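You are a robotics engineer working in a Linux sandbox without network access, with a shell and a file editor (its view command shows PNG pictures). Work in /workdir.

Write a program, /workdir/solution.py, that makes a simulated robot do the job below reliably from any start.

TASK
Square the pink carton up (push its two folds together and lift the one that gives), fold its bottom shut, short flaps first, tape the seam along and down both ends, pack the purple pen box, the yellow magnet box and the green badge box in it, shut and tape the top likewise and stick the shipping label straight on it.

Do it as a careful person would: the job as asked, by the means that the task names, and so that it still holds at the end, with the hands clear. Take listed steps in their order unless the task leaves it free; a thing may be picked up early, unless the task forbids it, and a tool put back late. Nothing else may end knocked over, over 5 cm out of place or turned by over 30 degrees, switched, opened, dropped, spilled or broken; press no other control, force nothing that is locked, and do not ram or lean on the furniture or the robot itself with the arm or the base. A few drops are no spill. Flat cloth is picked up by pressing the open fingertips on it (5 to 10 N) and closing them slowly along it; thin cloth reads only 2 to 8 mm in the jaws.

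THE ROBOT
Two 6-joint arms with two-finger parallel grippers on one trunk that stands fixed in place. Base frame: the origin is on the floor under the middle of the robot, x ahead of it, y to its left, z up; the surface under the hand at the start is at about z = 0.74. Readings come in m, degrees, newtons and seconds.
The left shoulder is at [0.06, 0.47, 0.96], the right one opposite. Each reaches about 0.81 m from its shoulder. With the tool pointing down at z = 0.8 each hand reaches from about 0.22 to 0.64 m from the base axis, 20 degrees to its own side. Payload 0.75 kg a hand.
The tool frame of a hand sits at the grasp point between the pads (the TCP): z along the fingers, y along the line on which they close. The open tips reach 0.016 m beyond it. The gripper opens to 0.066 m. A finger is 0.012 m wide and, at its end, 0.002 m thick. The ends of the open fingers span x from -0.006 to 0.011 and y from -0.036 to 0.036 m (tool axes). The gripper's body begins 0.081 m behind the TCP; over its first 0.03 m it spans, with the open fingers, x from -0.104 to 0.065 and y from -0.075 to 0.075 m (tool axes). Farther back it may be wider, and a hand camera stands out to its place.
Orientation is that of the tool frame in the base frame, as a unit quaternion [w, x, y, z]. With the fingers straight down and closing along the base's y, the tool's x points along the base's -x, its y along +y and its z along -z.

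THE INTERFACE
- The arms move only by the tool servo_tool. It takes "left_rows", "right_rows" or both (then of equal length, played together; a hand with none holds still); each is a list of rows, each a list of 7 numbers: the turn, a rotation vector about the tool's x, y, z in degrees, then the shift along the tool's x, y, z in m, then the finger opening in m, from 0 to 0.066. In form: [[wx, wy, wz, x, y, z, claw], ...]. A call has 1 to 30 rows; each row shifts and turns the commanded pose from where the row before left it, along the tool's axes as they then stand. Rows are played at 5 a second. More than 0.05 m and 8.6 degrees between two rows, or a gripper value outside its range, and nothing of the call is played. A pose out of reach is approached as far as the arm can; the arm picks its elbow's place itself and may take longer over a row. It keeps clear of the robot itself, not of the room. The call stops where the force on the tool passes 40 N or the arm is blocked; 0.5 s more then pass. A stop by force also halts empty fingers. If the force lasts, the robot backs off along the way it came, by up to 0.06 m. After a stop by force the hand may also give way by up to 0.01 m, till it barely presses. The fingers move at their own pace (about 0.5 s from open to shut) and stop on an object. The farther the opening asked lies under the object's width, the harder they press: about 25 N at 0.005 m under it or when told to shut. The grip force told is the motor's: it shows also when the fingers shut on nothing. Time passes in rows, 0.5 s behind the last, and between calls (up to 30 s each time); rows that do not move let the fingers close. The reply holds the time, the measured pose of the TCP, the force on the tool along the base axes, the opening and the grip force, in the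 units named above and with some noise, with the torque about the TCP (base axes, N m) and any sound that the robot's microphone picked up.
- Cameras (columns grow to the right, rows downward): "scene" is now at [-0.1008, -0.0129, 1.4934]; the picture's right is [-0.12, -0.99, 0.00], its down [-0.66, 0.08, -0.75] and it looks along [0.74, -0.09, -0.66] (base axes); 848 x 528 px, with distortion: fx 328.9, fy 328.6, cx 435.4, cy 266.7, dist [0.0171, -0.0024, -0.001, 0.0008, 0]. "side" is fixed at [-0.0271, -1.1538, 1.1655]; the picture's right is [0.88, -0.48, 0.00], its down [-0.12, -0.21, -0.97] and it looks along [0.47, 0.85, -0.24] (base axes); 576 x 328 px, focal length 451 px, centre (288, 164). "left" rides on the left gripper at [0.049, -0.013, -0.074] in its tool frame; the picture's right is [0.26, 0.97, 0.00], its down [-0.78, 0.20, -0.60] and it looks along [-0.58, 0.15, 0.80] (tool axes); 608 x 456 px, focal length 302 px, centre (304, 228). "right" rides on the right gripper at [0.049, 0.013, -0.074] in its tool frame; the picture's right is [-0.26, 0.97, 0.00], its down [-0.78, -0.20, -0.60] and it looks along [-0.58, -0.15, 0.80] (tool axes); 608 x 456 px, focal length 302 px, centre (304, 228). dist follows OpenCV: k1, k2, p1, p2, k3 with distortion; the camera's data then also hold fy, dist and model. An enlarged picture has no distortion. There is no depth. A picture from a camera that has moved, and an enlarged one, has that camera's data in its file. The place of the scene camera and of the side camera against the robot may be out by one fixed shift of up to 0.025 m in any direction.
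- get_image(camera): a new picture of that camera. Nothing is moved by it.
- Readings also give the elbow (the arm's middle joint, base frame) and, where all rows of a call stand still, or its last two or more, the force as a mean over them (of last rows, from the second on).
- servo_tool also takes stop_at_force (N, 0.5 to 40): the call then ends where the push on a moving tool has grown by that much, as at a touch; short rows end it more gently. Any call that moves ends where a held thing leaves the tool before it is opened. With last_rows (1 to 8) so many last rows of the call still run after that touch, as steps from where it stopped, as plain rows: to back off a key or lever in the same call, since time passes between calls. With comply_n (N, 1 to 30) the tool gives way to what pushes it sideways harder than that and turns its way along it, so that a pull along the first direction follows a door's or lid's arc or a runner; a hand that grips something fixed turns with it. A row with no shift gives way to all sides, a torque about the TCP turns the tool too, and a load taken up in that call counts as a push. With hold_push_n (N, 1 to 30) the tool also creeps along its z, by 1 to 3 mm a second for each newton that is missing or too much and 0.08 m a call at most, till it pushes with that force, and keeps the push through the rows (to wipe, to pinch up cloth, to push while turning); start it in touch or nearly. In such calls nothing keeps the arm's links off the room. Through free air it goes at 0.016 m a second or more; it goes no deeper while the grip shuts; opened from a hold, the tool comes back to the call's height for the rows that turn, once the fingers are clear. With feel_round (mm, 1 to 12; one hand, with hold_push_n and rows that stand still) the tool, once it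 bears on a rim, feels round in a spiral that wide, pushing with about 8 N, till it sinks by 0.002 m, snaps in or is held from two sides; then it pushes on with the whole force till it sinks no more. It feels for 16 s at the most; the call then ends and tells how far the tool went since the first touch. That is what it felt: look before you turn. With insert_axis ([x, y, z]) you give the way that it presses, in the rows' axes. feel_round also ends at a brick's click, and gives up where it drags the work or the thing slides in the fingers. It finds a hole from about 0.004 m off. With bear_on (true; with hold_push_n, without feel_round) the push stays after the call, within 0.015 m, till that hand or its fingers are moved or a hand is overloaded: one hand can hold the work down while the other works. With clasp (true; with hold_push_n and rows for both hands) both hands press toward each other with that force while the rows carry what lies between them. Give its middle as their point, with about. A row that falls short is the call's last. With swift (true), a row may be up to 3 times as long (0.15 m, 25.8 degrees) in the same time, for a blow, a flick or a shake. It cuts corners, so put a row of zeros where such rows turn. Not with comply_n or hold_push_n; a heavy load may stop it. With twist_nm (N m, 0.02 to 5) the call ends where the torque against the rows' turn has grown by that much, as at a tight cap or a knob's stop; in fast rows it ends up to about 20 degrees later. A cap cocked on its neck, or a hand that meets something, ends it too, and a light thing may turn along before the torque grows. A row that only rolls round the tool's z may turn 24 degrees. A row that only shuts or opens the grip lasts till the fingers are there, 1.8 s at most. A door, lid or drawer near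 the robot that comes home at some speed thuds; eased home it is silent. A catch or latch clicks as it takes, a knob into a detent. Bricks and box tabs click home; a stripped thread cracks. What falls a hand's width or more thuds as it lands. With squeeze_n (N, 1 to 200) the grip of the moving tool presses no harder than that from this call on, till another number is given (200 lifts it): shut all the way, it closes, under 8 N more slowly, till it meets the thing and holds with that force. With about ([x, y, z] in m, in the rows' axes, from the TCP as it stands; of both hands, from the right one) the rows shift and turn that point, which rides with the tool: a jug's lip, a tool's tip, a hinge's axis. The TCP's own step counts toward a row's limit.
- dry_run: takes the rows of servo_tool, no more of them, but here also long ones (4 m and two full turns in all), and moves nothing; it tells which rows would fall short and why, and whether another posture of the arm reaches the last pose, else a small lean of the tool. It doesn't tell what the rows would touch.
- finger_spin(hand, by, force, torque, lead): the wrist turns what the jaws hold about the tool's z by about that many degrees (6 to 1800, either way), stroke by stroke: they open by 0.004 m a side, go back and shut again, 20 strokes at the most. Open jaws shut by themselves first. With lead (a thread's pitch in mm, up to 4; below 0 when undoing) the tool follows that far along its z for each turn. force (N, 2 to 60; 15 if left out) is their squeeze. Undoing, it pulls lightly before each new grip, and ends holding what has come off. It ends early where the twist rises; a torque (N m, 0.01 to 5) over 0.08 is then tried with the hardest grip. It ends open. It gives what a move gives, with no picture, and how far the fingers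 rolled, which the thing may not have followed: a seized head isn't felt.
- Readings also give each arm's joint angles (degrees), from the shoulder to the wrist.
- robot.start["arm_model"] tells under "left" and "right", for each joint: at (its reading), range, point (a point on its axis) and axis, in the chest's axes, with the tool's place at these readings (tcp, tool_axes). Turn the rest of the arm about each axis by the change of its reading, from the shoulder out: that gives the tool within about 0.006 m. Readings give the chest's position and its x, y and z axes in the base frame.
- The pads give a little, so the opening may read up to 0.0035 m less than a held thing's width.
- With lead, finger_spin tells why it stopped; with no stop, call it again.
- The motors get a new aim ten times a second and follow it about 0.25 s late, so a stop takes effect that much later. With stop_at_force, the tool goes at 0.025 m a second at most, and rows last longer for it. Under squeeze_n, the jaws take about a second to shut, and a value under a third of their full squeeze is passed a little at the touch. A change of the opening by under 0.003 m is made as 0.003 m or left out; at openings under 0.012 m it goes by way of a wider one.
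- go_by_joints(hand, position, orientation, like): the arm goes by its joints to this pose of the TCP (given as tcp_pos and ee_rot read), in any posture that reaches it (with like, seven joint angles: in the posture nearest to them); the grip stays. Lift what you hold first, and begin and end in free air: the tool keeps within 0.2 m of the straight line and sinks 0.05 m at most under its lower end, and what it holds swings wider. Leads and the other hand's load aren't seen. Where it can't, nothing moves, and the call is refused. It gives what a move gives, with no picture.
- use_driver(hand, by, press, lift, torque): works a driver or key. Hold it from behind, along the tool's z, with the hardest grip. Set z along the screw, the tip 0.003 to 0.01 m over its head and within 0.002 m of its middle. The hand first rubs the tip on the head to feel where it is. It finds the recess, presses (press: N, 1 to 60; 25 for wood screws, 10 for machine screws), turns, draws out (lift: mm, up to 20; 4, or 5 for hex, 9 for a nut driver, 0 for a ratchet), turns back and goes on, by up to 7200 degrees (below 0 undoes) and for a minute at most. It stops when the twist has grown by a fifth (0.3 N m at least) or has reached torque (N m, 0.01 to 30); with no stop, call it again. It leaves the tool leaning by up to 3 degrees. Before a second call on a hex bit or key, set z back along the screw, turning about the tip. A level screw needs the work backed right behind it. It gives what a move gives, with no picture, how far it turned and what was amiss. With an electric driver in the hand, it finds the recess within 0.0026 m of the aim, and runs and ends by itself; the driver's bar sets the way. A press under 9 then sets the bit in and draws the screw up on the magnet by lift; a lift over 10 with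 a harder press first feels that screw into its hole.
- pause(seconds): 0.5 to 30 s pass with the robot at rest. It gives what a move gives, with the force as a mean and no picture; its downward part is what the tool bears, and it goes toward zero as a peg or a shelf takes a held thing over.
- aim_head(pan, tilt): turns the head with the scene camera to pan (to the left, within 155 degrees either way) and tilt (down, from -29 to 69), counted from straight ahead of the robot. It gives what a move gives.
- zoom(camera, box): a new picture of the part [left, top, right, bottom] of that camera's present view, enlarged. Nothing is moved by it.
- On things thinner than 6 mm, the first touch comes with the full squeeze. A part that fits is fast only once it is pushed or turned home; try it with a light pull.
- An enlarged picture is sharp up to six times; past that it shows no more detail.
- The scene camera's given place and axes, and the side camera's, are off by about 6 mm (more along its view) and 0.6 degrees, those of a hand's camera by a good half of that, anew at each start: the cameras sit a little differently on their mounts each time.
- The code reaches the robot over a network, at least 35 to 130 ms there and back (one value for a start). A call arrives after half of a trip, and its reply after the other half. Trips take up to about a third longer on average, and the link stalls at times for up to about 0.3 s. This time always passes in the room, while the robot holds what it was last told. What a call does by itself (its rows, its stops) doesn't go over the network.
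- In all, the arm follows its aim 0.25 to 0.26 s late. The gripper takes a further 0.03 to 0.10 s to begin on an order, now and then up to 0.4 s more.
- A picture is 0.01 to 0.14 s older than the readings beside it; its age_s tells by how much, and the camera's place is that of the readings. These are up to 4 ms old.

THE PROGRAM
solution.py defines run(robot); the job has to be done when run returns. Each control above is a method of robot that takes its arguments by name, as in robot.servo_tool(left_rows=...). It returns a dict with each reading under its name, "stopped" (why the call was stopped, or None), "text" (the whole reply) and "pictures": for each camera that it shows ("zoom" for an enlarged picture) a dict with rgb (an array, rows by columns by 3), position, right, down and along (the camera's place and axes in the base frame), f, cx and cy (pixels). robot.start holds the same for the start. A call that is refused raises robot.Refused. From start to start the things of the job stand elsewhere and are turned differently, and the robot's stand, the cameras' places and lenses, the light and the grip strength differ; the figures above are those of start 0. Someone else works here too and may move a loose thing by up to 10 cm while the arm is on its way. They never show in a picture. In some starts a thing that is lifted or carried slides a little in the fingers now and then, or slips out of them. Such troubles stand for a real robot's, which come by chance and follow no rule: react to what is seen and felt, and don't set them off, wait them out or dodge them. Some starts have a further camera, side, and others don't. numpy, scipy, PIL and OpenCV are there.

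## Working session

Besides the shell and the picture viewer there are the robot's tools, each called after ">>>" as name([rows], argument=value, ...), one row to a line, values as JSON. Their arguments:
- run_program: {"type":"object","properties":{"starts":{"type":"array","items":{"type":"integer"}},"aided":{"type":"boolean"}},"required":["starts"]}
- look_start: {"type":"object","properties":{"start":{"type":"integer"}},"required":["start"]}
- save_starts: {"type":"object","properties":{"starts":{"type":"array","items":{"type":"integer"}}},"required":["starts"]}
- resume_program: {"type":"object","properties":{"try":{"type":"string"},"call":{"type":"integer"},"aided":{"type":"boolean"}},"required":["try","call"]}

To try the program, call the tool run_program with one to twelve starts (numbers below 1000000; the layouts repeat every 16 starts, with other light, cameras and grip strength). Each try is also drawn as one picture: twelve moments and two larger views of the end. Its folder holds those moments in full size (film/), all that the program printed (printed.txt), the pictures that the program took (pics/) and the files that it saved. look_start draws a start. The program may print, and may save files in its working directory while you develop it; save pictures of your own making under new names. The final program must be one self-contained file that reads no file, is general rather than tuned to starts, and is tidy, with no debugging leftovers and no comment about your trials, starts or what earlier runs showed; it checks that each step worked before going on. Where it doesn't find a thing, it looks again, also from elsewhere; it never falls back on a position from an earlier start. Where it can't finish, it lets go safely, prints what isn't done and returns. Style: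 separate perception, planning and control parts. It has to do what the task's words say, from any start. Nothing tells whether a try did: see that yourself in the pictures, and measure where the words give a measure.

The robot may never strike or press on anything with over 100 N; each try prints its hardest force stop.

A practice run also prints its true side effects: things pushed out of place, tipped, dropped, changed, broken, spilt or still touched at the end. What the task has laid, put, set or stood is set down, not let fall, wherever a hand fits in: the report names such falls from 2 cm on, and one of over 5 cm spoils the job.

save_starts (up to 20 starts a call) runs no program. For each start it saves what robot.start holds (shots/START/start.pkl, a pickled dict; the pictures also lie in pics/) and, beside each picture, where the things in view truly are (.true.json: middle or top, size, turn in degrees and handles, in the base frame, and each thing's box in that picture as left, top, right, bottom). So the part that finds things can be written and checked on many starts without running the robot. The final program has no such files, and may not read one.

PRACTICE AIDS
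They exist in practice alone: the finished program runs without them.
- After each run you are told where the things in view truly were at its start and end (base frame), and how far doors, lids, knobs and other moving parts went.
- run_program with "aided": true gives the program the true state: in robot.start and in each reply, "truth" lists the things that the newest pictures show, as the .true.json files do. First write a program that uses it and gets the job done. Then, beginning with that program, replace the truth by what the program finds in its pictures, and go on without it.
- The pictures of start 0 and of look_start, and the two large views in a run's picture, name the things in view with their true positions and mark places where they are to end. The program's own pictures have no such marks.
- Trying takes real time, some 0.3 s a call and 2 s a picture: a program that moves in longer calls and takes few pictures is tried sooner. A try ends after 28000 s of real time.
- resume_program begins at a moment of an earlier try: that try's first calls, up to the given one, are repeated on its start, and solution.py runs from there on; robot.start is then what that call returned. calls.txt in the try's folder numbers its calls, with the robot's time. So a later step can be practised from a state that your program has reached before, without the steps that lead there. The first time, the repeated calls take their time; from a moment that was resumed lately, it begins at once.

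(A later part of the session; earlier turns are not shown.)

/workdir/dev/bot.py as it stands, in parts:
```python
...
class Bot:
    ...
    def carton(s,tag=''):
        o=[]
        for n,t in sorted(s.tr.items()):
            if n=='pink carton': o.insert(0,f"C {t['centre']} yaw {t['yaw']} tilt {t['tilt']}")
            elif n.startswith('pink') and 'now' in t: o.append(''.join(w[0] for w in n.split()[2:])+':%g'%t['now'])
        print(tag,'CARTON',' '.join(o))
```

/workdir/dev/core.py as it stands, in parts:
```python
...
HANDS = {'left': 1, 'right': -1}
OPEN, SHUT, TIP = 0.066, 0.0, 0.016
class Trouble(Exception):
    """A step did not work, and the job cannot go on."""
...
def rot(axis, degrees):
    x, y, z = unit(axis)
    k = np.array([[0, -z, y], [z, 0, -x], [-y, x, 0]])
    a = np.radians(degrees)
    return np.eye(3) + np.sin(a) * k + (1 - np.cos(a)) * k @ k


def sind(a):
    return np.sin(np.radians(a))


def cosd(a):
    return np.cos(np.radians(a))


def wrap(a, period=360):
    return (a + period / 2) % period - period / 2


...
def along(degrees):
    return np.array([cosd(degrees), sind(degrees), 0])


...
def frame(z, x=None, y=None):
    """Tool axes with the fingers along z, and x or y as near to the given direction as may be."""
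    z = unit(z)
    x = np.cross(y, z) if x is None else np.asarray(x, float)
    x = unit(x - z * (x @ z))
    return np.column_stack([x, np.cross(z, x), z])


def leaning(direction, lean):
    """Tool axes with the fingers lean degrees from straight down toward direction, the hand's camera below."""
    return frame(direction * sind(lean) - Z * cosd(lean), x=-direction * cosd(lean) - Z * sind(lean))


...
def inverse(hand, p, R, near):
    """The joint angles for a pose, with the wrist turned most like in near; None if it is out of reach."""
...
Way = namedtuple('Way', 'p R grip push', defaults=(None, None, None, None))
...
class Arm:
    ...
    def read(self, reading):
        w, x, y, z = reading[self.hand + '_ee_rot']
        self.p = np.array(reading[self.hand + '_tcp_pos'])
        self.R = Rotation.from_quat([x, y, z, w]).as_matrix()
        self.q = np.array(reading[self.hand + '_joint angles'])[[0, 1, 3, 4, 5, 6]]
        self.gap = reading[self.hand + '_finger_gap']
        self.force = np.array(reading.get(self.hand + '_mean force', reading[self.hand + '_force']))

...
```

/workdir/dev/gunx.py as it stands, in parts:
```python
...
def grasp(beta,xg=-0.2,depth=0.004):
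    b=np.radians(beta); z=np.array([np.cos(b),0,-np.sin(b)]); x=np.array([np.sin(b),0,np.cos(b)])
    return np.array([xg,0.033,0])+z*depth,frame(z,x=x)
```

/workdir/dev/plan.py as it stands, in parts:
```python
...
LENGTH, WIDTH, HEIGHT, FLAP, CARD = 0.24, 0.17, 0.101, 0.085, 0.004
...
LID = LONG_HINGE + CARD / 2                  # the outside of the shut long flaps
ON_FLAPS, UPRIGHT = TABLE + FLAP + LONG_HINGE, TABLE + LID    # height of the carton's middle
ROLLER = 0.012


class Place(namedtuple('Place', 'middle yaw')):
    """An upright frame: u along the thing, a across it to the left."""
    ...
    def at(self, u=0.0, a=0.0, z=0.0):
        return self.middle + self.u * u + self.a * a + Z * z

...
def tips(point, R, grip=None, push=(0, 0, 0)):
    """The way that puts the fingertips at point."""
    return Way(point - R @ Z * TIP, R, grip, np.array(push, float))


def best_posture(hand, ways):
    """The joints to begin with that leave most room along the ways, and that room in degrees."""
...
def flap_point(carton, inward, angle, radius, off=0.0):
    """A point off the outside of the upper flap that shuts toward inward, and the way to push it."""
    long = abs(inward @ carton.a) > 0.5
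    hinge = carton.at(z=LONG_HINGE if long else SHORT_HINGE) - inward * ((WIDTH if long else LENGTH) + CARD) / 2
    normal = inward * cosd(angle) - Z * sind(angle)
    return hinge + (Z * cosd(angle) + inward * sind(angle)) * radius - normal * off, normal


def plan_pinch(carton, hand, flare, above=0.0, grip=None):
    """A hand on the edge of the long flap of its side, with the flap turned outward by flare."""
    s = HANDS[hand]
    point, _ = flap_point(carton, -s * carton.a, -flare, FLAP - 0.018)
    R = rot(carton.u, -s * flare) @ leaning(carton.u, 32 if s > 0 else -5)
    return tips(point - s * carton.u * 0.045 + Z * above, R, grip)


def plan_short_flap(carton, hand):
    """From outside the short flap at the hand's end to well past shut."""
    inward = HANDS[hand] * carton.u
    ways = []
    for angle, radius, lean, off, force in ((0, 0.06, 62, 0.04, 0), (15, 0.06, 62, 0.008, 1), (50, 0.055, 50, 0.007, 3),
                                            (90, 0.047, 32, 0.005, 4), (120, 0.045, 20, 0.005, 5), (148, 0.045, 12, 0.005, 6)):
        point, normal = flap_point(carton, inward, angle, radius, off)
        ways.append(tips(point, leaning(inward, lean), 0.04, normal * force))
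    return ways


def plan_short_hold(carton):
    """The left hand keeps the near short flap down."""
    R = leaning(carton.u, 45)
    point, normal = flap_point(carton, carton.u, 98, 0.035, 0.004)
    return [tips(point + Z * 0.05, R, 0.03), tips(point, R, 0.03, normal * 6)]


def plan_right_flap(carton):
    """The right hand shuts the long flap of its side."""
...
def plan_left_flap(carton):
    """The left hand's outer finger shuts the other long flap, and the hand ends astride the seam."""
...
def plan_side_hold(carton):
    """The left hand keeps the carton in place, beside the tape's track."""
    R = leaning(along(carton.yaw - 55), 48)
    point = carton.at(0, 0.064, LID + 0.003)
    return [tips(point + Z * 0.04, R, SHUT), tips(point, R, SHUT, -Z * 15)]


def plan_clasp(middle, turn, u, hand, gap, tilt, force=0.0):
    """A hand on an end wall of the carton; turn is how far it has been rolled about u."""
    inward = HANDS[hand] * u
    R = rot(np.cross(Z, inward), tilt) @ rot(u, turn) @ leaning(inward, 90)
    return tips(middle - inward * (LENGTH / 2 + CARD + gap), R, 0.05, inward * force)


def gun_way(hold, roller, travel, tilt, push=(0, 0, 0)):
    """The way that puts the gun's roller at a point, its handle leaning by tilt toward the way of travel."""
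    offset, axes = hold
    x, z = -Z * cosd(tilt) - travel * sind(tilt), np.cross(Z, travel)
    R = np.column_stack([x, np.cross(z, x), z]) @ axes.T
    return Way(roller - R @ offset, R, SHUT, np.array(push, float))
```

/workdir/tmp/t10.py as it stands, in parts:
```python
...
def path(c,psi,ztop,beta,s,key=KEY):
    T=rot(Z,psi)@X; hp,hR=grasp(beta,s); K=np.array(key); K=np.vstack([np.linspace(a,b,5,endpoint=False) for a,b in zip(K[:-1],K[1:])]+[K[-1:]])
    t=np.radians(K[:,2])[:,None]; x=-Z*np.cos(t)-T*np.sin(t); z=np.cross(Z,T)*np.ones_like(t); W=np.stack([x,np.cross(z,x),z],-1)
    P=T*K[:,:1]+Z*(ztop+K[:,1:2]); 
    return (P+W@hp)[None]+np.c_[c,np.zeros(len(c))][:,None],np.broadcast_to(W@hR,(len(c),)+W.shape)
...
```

```bash
cd /workdir; python3 - <<'E'
import re
s=open('dev/plan.py').read()
a=s.index('def plan_pinch'); b=s.index('def plan_short_flap')
s=s[:a]+'''def plan_pinch(carton, hand, flare, above=0.0, grip=None, out=0.0, force=0.0):
    """A hand round the edge of the long flap of its side, with the flap turned outward by flare."""
    s = HANDS[hand]
    point, normal = flap_point(carton, -s * carton.a, -flare, FLAP - 0.02)
    R = rot(carton.u, -s * 12) @ leaning(carton.u, 24 if s > 0 else -8)
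    return tips(point - carton.u * 0.02 + s * carton.a * out + Z * above, R, grip, -normal * force)


'''+s[b:]
s=s.replace('''((0, 0.06, 62, 0.04, 0), (15, 0.06, 62, 0.008, 1), (50, 0.055, 50, 0.007, 3),
                                            (90, 0.047, 32, 0.005, 4)''','''((0, 0.06, 50, 0.04, 0), (15, 0.06, 48, 0.008, 1), (50, 0.055, 40, 0.007, 3),
                                            (90, 0.047, 30, 0.005, 4)''')
a=s.index('def plan_clasp'); b=s.index('def gun_way')
s=s[:a]+'''def plan_clasp(middle, axis, half, turn, hand, tilt, force=0.0):
    """A hand on the wall that lies half from the middle along axis, rolled about the axis by turn."""
    inward = HANDS[hand] * axis
    R = rot(np.cross(Z, inward), tilt) @ rot(axis, turn) @ leaning(inward, 90)
    return tips(middle - inward * half, R, 0.05, inward * force)


'''+s[b:]
open('dev/plan.py','w').write(s)
E
cat > tmp/t20.py <<'E'
import sys; sys.path.insert(0,'/workdir/dev')
from lab import *
from plan import *
hp,hR=gunx.grasp(88,-0.19); hold=(-hR.T@hp,hR.T)
def lists(x,y,yaw,top):
    C=Place(np.array([x,y,UPRIGHT if top else ON_FLAPS]),yaw); u=C.u; L={}
    for h in HANDS:
        L['pin'+h[0]]=(h,[plan_pinch(C,h,5,0.06),plan_pinch(C,h,0),plan_pinch(C,h,48,out=0.02),plan_pinch(C,h,20,0.05)])
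        if yaw<-55: L['sh'+h[0]]=(h,plan_short_flap(C,h))
    if yaw<-55: return L
    L['hold']=('left',plan_short_hold(C)+plan_left_flap(C)+plan_side_hold(C)); L['rf']=('right',plan_right_flap(C))
    L['tape']=('right',[gun_way(hold,C.at(l,0,LID+z),-u,t) for l,z,t in [(0.16,0.03,-25),(0.15,-0.05,-30),(0.11,-0.05,-36),(0.12,0.0,-20),(0.09,0.0,0),(0.0,0.0,30),(-0.11,0,45),(-0.15,0.0,58),(-0.15,-0.06,58),(-0.11,-0.06,60),(-0.13,-0.06,30),(-0.18,-0.03,30)]])
    for h in HANDS:
      for t0,t1 in ((180,0),(-180,0)):
        hi=np.array([0.40,-0.05,0.94]); P=Place(np.array([0.385,0,UPRIGHT+0.012]),-20)
        if not top: L['cl'+h[0]+str(t0)[0]]=(h,[plan_clasp(C.middle,-C.a,0.12,t0,h,12),plan_clasp(C.middle,-C.a,0.09,t0,h,12),plan_clasp(hi,-Y,0.09,t0,h,0),plan_clasp(hi,-Y,0.09,t0/2,h,0),plan_clasp(hi,-Y,0.09,0,h,0),plan_clasp(P.middle,-P.a,0.09,0,h,20),plan_clasp(P.middle,-P.a,0.12,0,h,20)])
    if top: L['pack']=('left',[tips(C.at(l,a,-0.03+z),rot(u,r)@leaning(u,p)) for l,a,r,p,z in ((-0.03,0,0,0,0.18),(-0.03,-0.035,-20,0,0),(0.035,0.03,15,15,0),(-0.04,0.03,15,0,0))])
    return L
if __name__=='__main__':
  for top in (0,1):
    print('top',top)
    for yaw in (-22,-32,-75,-90):
      for x,y in ((0.385,0.0),(0.39,-0.06),(0.39,-0.11),(0.42,-0.06),(0.42,-0.11)):
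        L=lists(x,y,yaw,top); r={k:best_posture(*v) for k,v in L.items()}
        print(yaw,x,y,' '.join('%s%3d%s'%(k,v[1],'' if v[0] is None else '+' if v[0][4]>0 else '-') for k,v in r.items()))
E
python3 tmp/t20.py
```

```text
top 0
-22 0.385 0.0 pinl 39+ pinr 36+ hold  0+ rf 17+ tape 21- cll1 19- cll- 19+ clr1  3- clr-  1+
-22 0.39 -0.06 pinl 38+ pinr 37+ hold  9+ rf 22+ tape 25- cll1 19- cll- 19+ clr1  3- clr-  1+
-22 0.39 -0.11 pinl 21+ pinr 38+ hold 16+ rf 27+ tape 27- cll1 14- cll- 14+ clr1  2- clr-  1+
-22 0.42 -0.06 pinl 32+ pinr 37+ hold 11+ rf 25+ tape 20- cll1 14- cll- 14+ clr1  6- clr-  1+
-22 0.42 -0.11 pinl 10+ pinr 38+ hold 17+ rf 29+ tape 22- cll1  9- cll-  9+ clr1  6- clr-  1+
-32 0.385 0.0 pinl 40+ pinr 36+ hold  1+ rf -4+ tape 19- cll1 12- cll- 14+ clr1 -3- clr-  1+
-32 0.39 -0.06 pinl 34+ pinr 37+ hold 10+ rf 10+ tape 22- cll1  8- cll-  8+ clr1 -2- clr-  1+
-32 0.39 -0.11 pinl 14+ pinr 38+ hold 16+ rf 15+ tape 23- cll1  1- cll-  1+ clr1 -3- clr-  1+
-32 0.42 -0.06 pinl 25+ pinr 37+ hold 12+ rf 12+ tape 21- cll1  0- cll-  0+ clr1  0- clr-  1+
-32 0.42 -0.11 pinl -4+ pinr 37+ hold 17+ rf 18+ tape 24- cll1-90 cll--90 clr1  0- clr-  1+
-75 0.385 0.0 pinl-90 shl 29+ pinr 27+ shr 36+
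-75 0.39 -0.06 pinl-90 shl 26+ pinr 30+ shr 36+
-75 0.39 -0.11 pinl-90 shl 23+ pinr 34+ shr 36+
-75 0.42 -0.06 pinl-90 shl 29+ pinr 35+ shr 36+
-75 0.42 -0.11 pinl-90 shl 25+ pinr 38+ shr 36+
-90 0.385 0.0 pinl-90 shl 33+ pinr  9+ shr 33+
-90 0.39 -0.06 pinl-90 shl 34+ pinr 11+ shr 32+
-90 0.39 -0.11 pinl-90 shl 25+ pinr 13+ shr 32+
-90 0.42 -0.06 pinl-90 shl 30+ pinr 15+ shr 33+
-90 0.42 -0.11 pinl-90 shl 15+ pinr 17+ shr 33+
top 1
-22 0.385 0.0 pinl 28+ pinr 38+ hold -9+ rf 13- tape 16- pack 11+
-22 0.39 -0.06 pinl 32+ pinr 38+ hold-26+ rf 16- tape 19- pack-90
-22 0.39 -0.11 pinl 36+ pinr 39+ hold  0+ rf 19- tape 20- pack-90
-22 0.42 -0.06 pinl 34+ pinr 38+ hold-17+ rf 16+ tape 13- pack-90
-22 0.42 -0.11 pinl 32+ pinr 39+ hold  2+ rf 17+ tape 15- pack-90
-32 0.385 0.0 pinl 33+ pinr 38+ hold-15+ rf-25+ tape 25- pack 13+
-32 0.39 -0.06 pinl 36+ pinr 38+ hold-23+ rf  5- tape 28- pack-90
-32 0.39 -0.11 pinl 34+ pinr 39+ hold  1+ rf 10- tape 29- pack-90
-32 0.42 -0.06 pinl 38+ pinr 38+ hold-14+ rf  9- tape 24- pack-90
-32 0.42 -0.11 pinl 26+ pinr 39+ hold  3+ rf 12- tape 25- pack-90
-75 0.385 0.0 pinl 10+ shl 20+ pinr 25+ shr 32+
-75 0.39 -0.06 pinl-90 shl 18+ pinr 28+ shr 35+
-75 0.39 -0.11 pinl-90 shl 16+ pinr 32+ shr 34+
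-75 0.42 -0.06 pinl-90 shl 21+ pinr 33+ shr 34+
-75 0.42 -0.11 pinl-90 shl 19+ pinr 37+ shr 35+
-90 0.385 0.0 pinl-90 shl 30+ pinr  6+ shr 30+
-90 0.39 -0.06 pinl-90 shl 28+ pinr  8+ shr 29+
-90 0.39 -0.11 pinl-90 shl 20+ pinr  9+ shr 29+
-90 0.42 -0.06 pinl-90 shl 25+ pinr 12+ shr 30+
-90 0.42 -0.11 pinl-90 shl 15+ pinr 14+ shr 30+
```

```bash
cd /workdir; cat > tmp/t21.py <<'E'
import sys; sys.path.insert(0,'/workdir/dev'); sys.path.insert(0,'/workdir/tmp')
from t20 import *
def trace(h,ways,q=None):
    q0,room=best_posture(h,ways); q=q0 if q is None else q; print('room',room)
    for w in ways:
        q1=inverse(h,w.p,w.R,q); print('  ',w.p,None if q1 is None else np.round(q1)); q=q if q1 is None else q1
if __name__=='__main__':
    L=lists(0.39,-0.1,-25,0)
    for k in ('clr1','clr-','cll1','hold'): trace(*L[k])
    L=lists(0.39,-0.1,-25,1)
    for k in ('hold','rf'): trace(*L[k])
E
python3 tmp/t21.py
```

```text
room 0.5644054833392147
   [ 0.333 -0.223  0.88 ] [  20.   21.  151.  -46.  -73. -174.]
   [ 0.345 -0.196  0.88 ] [  26.   22.  147.  -41.  -70. -173.]
   [ 0.4   -0.156  0.94 ] [  19.   29.  119.  -74.  -80. -149.]
   [ 0.4   -0.156  0.94 ] [ 19.  29. 119. -74. -80. -59.]
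   [ 0.4   -0.156  0.94 ] [ 19.  29. 119. -74. -80.  31.]
   [ 0.349 -0.099  0.811] [ 41.  35. 130. -33. -58.   8.]
   [ 0.339 -0.127  0.811] [ 38.  34. 135. -35. -61.   6.]
room 1.22363571657516
   [ 0.333 -0.223  0.88 ] [ 20.  21. 151. 134.  73.   6.]
   [ 0.345 -0.196  0.88 ] [ 26.  22. 147. 139.  70.   7.]
   [ 0.4   -0.156  0.94 ] [ 19.  29. 119. 106.  80.  31.]
   [ 0.4   -0.156  0.94 ] [ 19.  29. 119. 106.  80. -59.]
   [ 0.4   -0.156  0.94 ] [  19.   29.  119.  106.   80. -149.]
   [ 0.349 -0.099  0.811] [  41.   35.  130.  147.   58. -172.]
   [ 0.339 -0.127  0.811] [  38.   34.  135.  145.   61. -174.]
room 12.49227663564821
   [0.447 0.023 0.88 ] [  30.   57.   64.  -98.  -80. -119.]
   [ 0.435 -0.004  0.88 ] [  33.   58.   62.  -97.  -77. -118.]
   [0.4   0.056 0.94 ] [  32.   34.  108.  -64.  -71. -146.]
   [0.4   0.056 0.94 ] [ 32.  34. 108. -64. -71. -56.]
   [0.4   0.056 0.94 ] [ 32.  34. 108. -64. -71.  34.]
   [0.421 0.099 0.811] [  25.   51.   88. -100.  -72.   44.]
   [0.431 0.127 0.811] [  21.   50.   89. -103.  -74.   43.]
room 14.139728592175004
   [ 0.301 -0.059  0.983] [ 76.  28.  77. -44.  53.  72.]
   [ 0.301 -0.059  0.933] [ 76.  31.  81. -49.  48.  79.]
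   [0.372 0.053 1.047] [ 62.  10.  89. -32.  50.  51.]
   [0.361 0.028 0.988] [ 65.  16.  92. -38.  44.  62.]
   [ 0.341 -0.014  1.005] [ 70.  21.  81. -37.  51.  61.]
   [ 0.328 -0.042  0.996] [ 72.  26.  76. -38.  54.  63.]
   [ 0.32  -0.06   0.973] [ 74.  30.  73. -39.  53.  66.]
   [ 0.317 -0.065  0.945] [ 74.  32.  75. -41.  50.  70.]
   [ 0.415 -0.03   0.984] [ 47.  28.  77.  40.  39. -57.]
   [ 0.415 -0.03   0.944] [ 47.  31.  81.  46.  34. -64.]
room -7.581046828625432
   [ 0.301 -0.059  0.9  ] [ 76.  33.  84. -52.  44.  84.]
   [ 0.301 -0.059  0.85 ] [ 76.  38.  85. -58.  41.  92.]
   [0.372 0.053 0.964] [ 62.  15.  99. -41.  38.  64.]
   [0.361 0.028 0.905] [ 65.  23.  99. -50.  34.  77.]
   [ 0.341 -0.014  0.922] [ 70.  26.  90. -46.  41.  74.]
   [ 0.328 -0.042  0.913] [ 72.  31.  84. -45.  44.  75.]
   [ 0.32 -0.06  0.89] [ 74.  36.  80. -46.  44.  77.]
   [ 0.317 -0.065  0.862] [ 74.  39.  80. -49.  42.  81.]
   [ 0.415 -0.03   0.901] [  47.   34.   84. -127.  -30.  107.]
   [ 0.415 -0.03   0.861] [  47.   38.   85. -118.  -27.   98.]
room 16.301724750394325
   [ 0.35  -0.258  0.891] [ 11.  13. 150. -60. -63.  16.]
   [ 0.371 -0.212  0.912] [ 20.  11. 143. -55. -55.  22.]
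   [ 0.385 -0.182  0.909] [ 27.  10. 136. -57. -42.  31.]
   [ 0.394 -0.163  0.892] [ 31.  12. 129. -70. -29.  46.]
   [ 0.397 -0.156  0.862] [  35.   16.  122. -102.  -20.   79.]
```

```bash
cd /workdir; python3 - <<'E'
s=open('dev/plan.py').read()
a=s.index('def plan_pinch'); b=s.index('def plan_short_flap')
s=s[:a]+'''def outline(place, size, step=0.01):
    """Points round a thing's footprint."""
    us, across = (np.linspace(-s / 2, s / 2, int(s / step) + 2) for s in size[:2])
    return np.array([place.at(u, a) for u in us for a in across if u in us[[0, -1]] or a in across[[0, -1]]])


def distance_to(points, place, size):
    """How far the nearest of the points lies from a thing's footprint."""
    local = np.abs((np.atleast_2d(points) - place.middle) @ np.array([place.u, place.a]).T) - np.array(size[:2]) / 2
    return np.linalg.norm(np.maximum(local, 0), axis=1).min()


def plan_box_grip(box, pitch, roll=0.0, above=0.0, grip=None):
    """The fingertips on both long sides of a box."""
    return tips(box.at(z=above), rot(box.u, roll) @ leaning(box.u, pitch), grip)


def choose_box_grip(box, size, others, pitch):
    """The box's frame turned to suit the left hand, and the hand's pitch and roll: as near to upright as it reaches."""
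    best = None
    for turn in range(0, 360, 90 if size[0] < OPEN - 0.01 else 180):
        place = Place(box.middle, wrap(box.yaw + turn))
        fingers = [place.at(u, a) for u in (-0.012, 0.012) for a in (-0.045, 0.045)]
        crowded = max(0, 0.015 - min(distance_to(fingers, *other) for other in others))
        for more in (0, 8, -8, 16, -16, 24, -24):
            for roll in (0, 5, -5, 10, -10):
                ways = [plan_box_grip(place, pitch + more, roll, above) for above in (0.07, 0)]
                cost = abs(more) + 3 * abs(roll) + abs(wrap(place.yaw + 30)) / 10 + 4000 * crowded + 15 * (turn % 180 > 0)
                if (best is None or cost < best[0]) and best_posture('left', ways)[1] > 8:
                    best = cost, place, pitch + more, roll
    if best is None:
        raise Trouble('a box is out of reach')
    return best[1:]


def plan_parking(box, size, others):
    """The nearest free place to the left of the work."""
    places = [Place(np.array([x, y, box.middle[2]]), -15) for x in (0.38, 0.42, 0.46, 0.5) for y in np.arange(0.27, 0.43, 0.025)]

    def cost(place):
        room = min(distance_to(outline(place, size), *other) for other in others)
        return np.linalg.norm(place.middle - box.middle) + 20 * max(0, 0.045 - room) + 5 * max(0, 0.36 - place.at(-size[0] / 2)[0])
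    return min(places, key=cost)


def plan_drag(flat, hand, above=0.0, push=(0, 0, 0)):
    """A hand on top of the flat carton."""
    if hand == 'left':
        return tips(flat.at(-0.07, 0, 0.011 + above), leaning(along(flat.yaw + 25), 42), OPEN, push)
    return tips(flat.at(0.2, 0, 0.015 + above), leaning(along(flat.yaw + 90), 12), OPEN, push)


def plan_fold(flat, hand, point, lean, push=(0, 0, 0)):
    """Both fingers of a hand against a fold, with the edge of their flanks at point."""
    s = HANDS[hand]
    R = frame(s * flat.u * sind(lean) - Z * cosd(lean), x=-flat.u)
    return Way(point - R @ fold_contact(hand), R, OPEN, np.array(push, float))


def fold_contact(hand):
    """Where a fold meets the fingers' flanks, in the tool's axes."""
    return np.array([-0.005, 0, 0.013] if hand == 'left' else [0.011, 0, 0.008])


def plan_pinch(carton, hand, flare, above=0.0, grip=None, out=0.0, force=0.0):
    """A hand round the edge of the long flap of its side, with the flap turned outward by flare."""
    s = HANDS[hand]
    point, normal = flap_point(carton, -s * carton.a, -flare, FLAP - 0.02)
    R = rot(carton.u, s * 8) @ leaning(carton.u, 35) if s > 0 else rot(carton.u, s * 12) @ leaning(-carton.u, 8)
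    return tips(point - carton.u * 0.06 + s * carton.a * out + Z * above, R, grip, -normal * force)


'''+s[b:]
s=s.replace("ROLLER = 0.012\n","ROLLER = 0.012\nBOXES = {'purple': (0.165, 0.036, 0.03), 'yellow': (0.075, 0.05, 0.032), 'green': (0.055, 0.05, 0.036)}\nLABEL, FEEDER = (0.114, 0.076), (0.118, 0.12, 0.075)\n")
open('dev/plan.py','w').write(s)
E
python3 - <<'E'
import sys; sys.path.insert(0,'/workdir/dev')
from lab import *
from plan import *
C=Place(np.array([.4,0,.8]),0)
for s in (8,-8): print(s,(rot(C.u,s)@leaning(C.u,0))[:,2])
E
```

```text
8 [ 0.     0.139 -0.99 ]
-8 [ 0.    -0.139 -0.99 ]
```

```bash
cd /workdir; ls; ls dev tmp | head -100
```

```text
dev
pics
runs
shots
solution.py
start0
tmp
dev:
__pycache__
bot.py
cam.py
cart.py
core.py
geo.py
gunx.py
kin.py
lab.py
last.sh
plan.py
sheet.py
tail.sh
tp.py

tmp:
s.png
sheet0.png
sheet1.png
t1.py
t10.py
t11.py
t12.py
t13.py
t14.py
t15.py
t16.py
t17.py
t18.py
t19.py
t2.py
t20.py
t21.py
t3.py
t4.py
t5.py
t6.py
t7.py
t8.py
t9.py
x.log
```

```bash
cd /workdir; cat dev/core.py
```

```text
from collections import namedtuple

import cv2
import numpy as np
from scipy.spatial.transform import Rotation

X, Y, Z = np.eye(3)
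HANDS = {'left': 1, 'right': -1}
OPEN, SHUT, TIP = 0.066, 0.0, 0.016


class Trouble(Exception):
    """A step did not work, and the job cannot go on."""


# ---------------------------------------------------------------- geometry

def unit(v):
    v = np.asarray(v, float)
    return v / np.linalg.norm(v)


def rot(axis, degrees):
    x, y, z = unit(axis)
    k = np.array([[0, -z, y], [z, 0, -x], [-y, x, 0]])
    a = np.radians(degrees)
    return np.eye(3) + np.sin(a) * k + (1 - np.cos(a)) * k @ k


def sind(a):
    return np.sin(np.radians(a))


def cosd(a):
    return np.cos(np.radians(a))


def wrap(a, period=360):
    return (a + period / 2) % period - period / 2


def heading(v):
    return np.degrees(np.arctan2(v[1], v[0]))


def along(degrees):
    return np.array([cosd(degrees), sind(degrees), 0])


def rotvec(R):
    return Rotation.from_matrix(R).as_rotvec(degrees=True)


def turned(v):
    return Rotation.from_rotvec(v, degrees=True).as_matrix()


def angle_between(A, B):
    return np.linalg.norm(rotvec(A.T @ B))


def slerp(A, B, t):
    return A @ turned(rotvec(A.T @ B) * t)


def frame(z, x=None, y=None):
    """Tool axes with the fingers along z, and x or y as near to the given direction as may be."""
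    z = unit(z)
    x = np.cross(y, z) if x is None else np.asarray(x, float)
    x = unit(x - z * (x @ z))
    return np.column_stack([x, np.cross(z, x), z])


def leaning(direction, lean):
    """Tool axes with the fingers lean degrees from straight down toward direction, the hand's camera below."""
    return frame(direction * sind(lean) - Z * cosd(lean), x=-direction * cosd(lean) - Z * sind(lean))


# -------------------------------------------------------------- kinematics

UPPER_ARM, FOREARM, WRIST, ELBOW_BEND = 0.3059, 0.300, 0.1997, 11.27
JOINT_RANGE = np.array([[-175, 175], [-104, 70], [25, 178], [-175, 175], [-105, 126], [-175, 175]], float)
JOINT_STIFFNESS = np.array([45, 250, 230, 35, 70, 35])     # N m per radian
JOINT_LAG = np.array([0.25, 0.5, 0.45, 0.25, 0.25, 0.25])  # degrees by which friction holds a joint back
LINK_WEIGHTS = (7.5, 4.0, 1.8)                             # N at the elbow, the wrist and the TCP


def shoulder(hand):
    return np.array([0.06, 0.47 * HANDS[hand], 0.96])


def chain(hand, q):
    """The joints' axes, a point on each, and the pose of the TCP."""
    s, base = HANDS[hand], shoulder(hand)
    waist = rot(Z, -s * q[0])
    elbow = base + waist @ rot(Y, q[1] + ELBOW_BEND) @ Z * UPPER_ARM
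    arm = waist @ rot(Y, q[1] + q[2])
    wrist = elbow + arm @ Z * FOREARM
    rolled = arm @ rot(Z, -s * q[3])
    R = rolled @ rot(Y, q[4]) @ rot(Z, -s * q[5])
    axes = np.array([-s * Z, waist @ Y, waist @ Y, -s * arm @ Z, rolled @ Y, -s * R @ Z])
    return axes, np.array([base, base, elbow, wrist, wrist, wrist]), wrist + R @ Z * WRIST, R


def forward(hand, q):
    return chain(hand, q)[2:]


def inverse(hand, p, R, near):
    """The joint angles for a pose, with the wrist turned most like in near; None if it is out of reach."""
    s = HANDS[hand]
    w = p - R @ Z * WRIST - shoulder(hand)
    d = np.linalg.norm(w)
    if not 0.05 < d < UPPER_ARM + FOREARM:
        return None
    upper = np.degrees(np.arccos((UPPER_ARM ** 2 + d * d - FOREARM ** 2) / (2 * UPPER_ARM * d)))
    lower = np.degrees(np.arccos((FOREARM ** 2 + d * d - UPPER_ARM ** 2) / (2 * FOREARM * d)))
    slope = np.degrees(np.arccos(w[2] / d))
    arm = [-s * heading(w), slope - upper - ELBOW_BEND, upper + lower + ELBOW_BEND]
    M = (rot(Z, heading(w)) @ rot(Y, slope + lower)).T @ R
    bend, first, last = np.degrees(np.arccos(np.clip(M[2, 2], -1, 1))), heading(M[:, 2]), heading([-M[2, 0], M[2, 1]])
    options = [np.array(arm + [wrap(-s * (first + flip)), sign * bend, wrap(-s * (last + flip))])
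               for flip, sign in ((0, 1), (180, -1))]
    return min(options, key=lambda q: np.abs(q - near)[3:].sum())


def joint_room(q):
    """Degrees left to the nearest end of a joint's range."""
    return -90.0 if q is None else np.minimum(q - JOINT_RANGE[:, 0], JOINT_RANGE[:, 1] - q).min()


def give(hand, q, loads):
    """Degrees by which the joints yield to the arm's weight and to loads: (point in the tool's axes, force)."""
    axes, points, p, R = chain(hand, q)
    forces = [(at, -weight * Z, joints) for at, weight, joints in zip((points[2], points[3], p), LINK_WEIGHTS, (2, 3, 6))]
    forces += [(p + R @ at, force, 6) for at, force in loads]
    torque = sum((axes * np.cross(at - points, force)).sum(1) * (np.arange(6) < joints) for at, force, joints in forces)
    return np.degrees(torque / JOINT_STIFFNESS)


# ------------------------------------------------------------- arm control

Way = namedtuple('Way', 'p R grip push', defaults=(None, None, None, None))
Way.__doc__ = """Where the TCP is to be, the opening, and the force to be put on what it touches; None keeps a value."""


class Arm:
    """What one arm has been told, and how its soft joints are allowed for."""

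    def __init__(self, hand, reading):
        self.hand = hand
        self.read(reading)
        self.grip = OPEN
        self.contact = Z * TIP
        self.load = []
        self.restart()

    def read(self, reading):
        w, x, y, z = reading[self.hand + '_ee_rot']
        self.p = np.array(reading[self.hand + '_tcp_pos'])
        self.R = Rotation.from_quat([x, y, z, w]).as_matrix()
        self.q = np.array(reading[self.hand + '_joint angles'])[[0, 1, 3, 4, 5, 6]]
        self.gap = reading[self.hand + '_finger_gap']
        self.force = np.array(reading.get(self.hand + '_mean force', reading[self.hand + '_force']))

    def restart(self):
        """Take the pose that is read for the commanded one, as the robot does at the start and after a stop."""
        self.aim = (self.p, self.R)
        self.way = Way(self.p, self.R, self.grip, np.zeros(3))
        self.joints, self.drag, self.trim = self.q, np.zeros(6), np.zeros(6)

    @property
    def tip(self):
        return self.p + self.R @ self.contact

    def aim_at(self, way):
        """The pose to command so that the arm comes to rest at way."""
        q = inverse(self.hand, way.p, way.R, self.joints)
        if joint_room(q) < 0:
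            raise Trouble(f'the {self.hand} arm does not reach {np.round(way.p, 3)}')
        self.drag = np.clip(self.drag + (q - self.joints) / 0.4, -1, 1)
        self.joints, self.way = q, way
        wanted = q - give(self.hand, q, self.load + [(self.contact, -way.push)]) + self.drag * JOINT_LAG + self.trim
        return forward(self.hand, np.clip(wanted, JOINT_RANGE[:, 0] - [0, 0, 8, 0, 0, 0], JOINT_RANGE[:, 1]))


def filled(way, before):
    return Way(*(old if new is None else new for new, old in zip(Way(*way), before)))


def between(a, b, t):
    return Way(a.p + (b.p - a.p) * t, slerp(a.R, b.R, t), b.grip, a.push + (np.asarray(b.push) - a.push) * t)


class Arms:
    """Moves both arms through poses in the base frame."""

    ROW_TIME, ROWS_A_CALL, ROW_SHIFT, ROW_TURN = 0.2, 30, 0.048, 8.3

    def __init__(self, robot):
        self.robot = robot
        self.arm = {hand: Arm(hand, robot.start) for hand in HANDS}
        self.sounds = ''

    def __getitem__(self, hand):
        return self.arm[hand]

    def call(self, name, **arguments):
        reply = getattr(self.robot, name)(**arguments)
        if 'left_tcp_pos' in reply:
            for arm in self.arm.values():
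                arm.read(reply)
        self.sounds += ''.join(line for line in reply['text'].split('\n') if line.startswith('heard'))
        if reply.get('stopped'):
            for arm in self.arm.values():
                arm.restart()
        return reply

    def jump(self, hand, p, R, like):
        """Go by the joints, through free air, to the posture most like the given one."""
        arm = self[hand]
        arm.joints, arm.trim = inverse(hand, p, R, np.array(like, float)), np.zeros(6)
        if arm.joints is None:
            raise Trouble(f'the {hand} arm does not reach {np.round(p, 3)}')
        arm.drag = np.sign(arm.joints - arm.q)
        arm.aim = arm.aim_at(Way(p, R, arm.grip, np.zeros(3)))
        x, y, z, w = Rotation.from_matrix(arm.aim[1]).as_quat().tolist()
        reply = self.call('go_by_joints', hand=hand, position=arm.aim[0].tolist(), orientation=[w, x, y, z],
                          like=np.insert(arm.joints, 2, 0).tolist())
        return not reply['stopped']

    def move(self, speed=0.15, turn=38, rest=1, options=None, **ways):
        """Take each named hand through its list of ways, both in step. False if the robot stopped on the way."""
        ways = {hand: w if isinstance(w, list) else [w] for hand, w in ways.items()}
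        aims = {hand: [] for hand in ways}
        for k in range(max(map(len, ways.values()))):
            legs = {hand: (self[hand].way, filled(w[min(k, len(w) - 1)], self[hand].way)) for hand, w in ways.items()}
            seconds = max(max(np.linalg.norm(b.p - a.p) / speed, angle_between(a.R, b.R) / turn,
                              np.linalg.norm(b.push - a.push) / 10) for a, b in legs.values())
            steps = max(1, int(np.ceil(seconds / self.ROW_TIME - 1e-6)))
            for i in range(1, steps + 1):
                for hand, (a, b) in legs.items():
                    aims[hand].append((*self[hand].aim_at(between(a, b, i / steps)), b.grip))
        return self.play({hand: a + a[-1:] * rest for hand, a in aims.items()}, options or {})

    def play(self, aims, options):
        rows = {hand: [] for hand in aims}
        for targets in zip(*aims.values()):
            pairs = [(self[hand], target) for hand, target in zip(aims, targets)]
            parts = int(np.ceil(max(max(np.linalg.norm(p - arm.aim[0]) / self.ROW_SHIFT,
                                        angle_between(arm.aim[1], R) / self.ROW_TURN, 1) for arm, (p, R, _) in pairs)))
            for arm, (p, R, grip) in pairs:
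                (p0, R0), step = arm.aim, rotvec(arm.aim[1].T @ R) / parts
                rows[arm.hand] += [[*step.tolist(), *((R0 @ turned(step * i)).T @ (p - p0) / parts).tolist(), float(grip)]
                                   for i in range(parts)]
                arm.aim, arm.grip = (p, R), grip
        for first in range(0, len(next(iter(rows.values()))), self.ROWS_A_CALL):
            batch = {hand + '_rows': r[first:first + self.ROWS_A_CALL] for hand, r in rows.items()}
            if self.call('servo_tool', **batch, **options)['stopped']:
                return False
        return True

    def settle(self, *hands):
        """In free air: take up what is left between the wanted and the read pose."""
        for hand in hands:
            self[hand].trim += np.clip(self[hand].joints - self[hand].q, -3, 3) * 0.8
        return self.move(**{hand: Way() for hand in hands})

    def shift(self, hand, by, **how):
        return self.move(**{hand: Way(self[hand].way.p + by)}, **how)

    def fingers(self, hand, opening, squeeze=200):
        return self.move(**{hand: Way(grip=opening)}, rest=0, options={'squeeze_n': squeeze})
```

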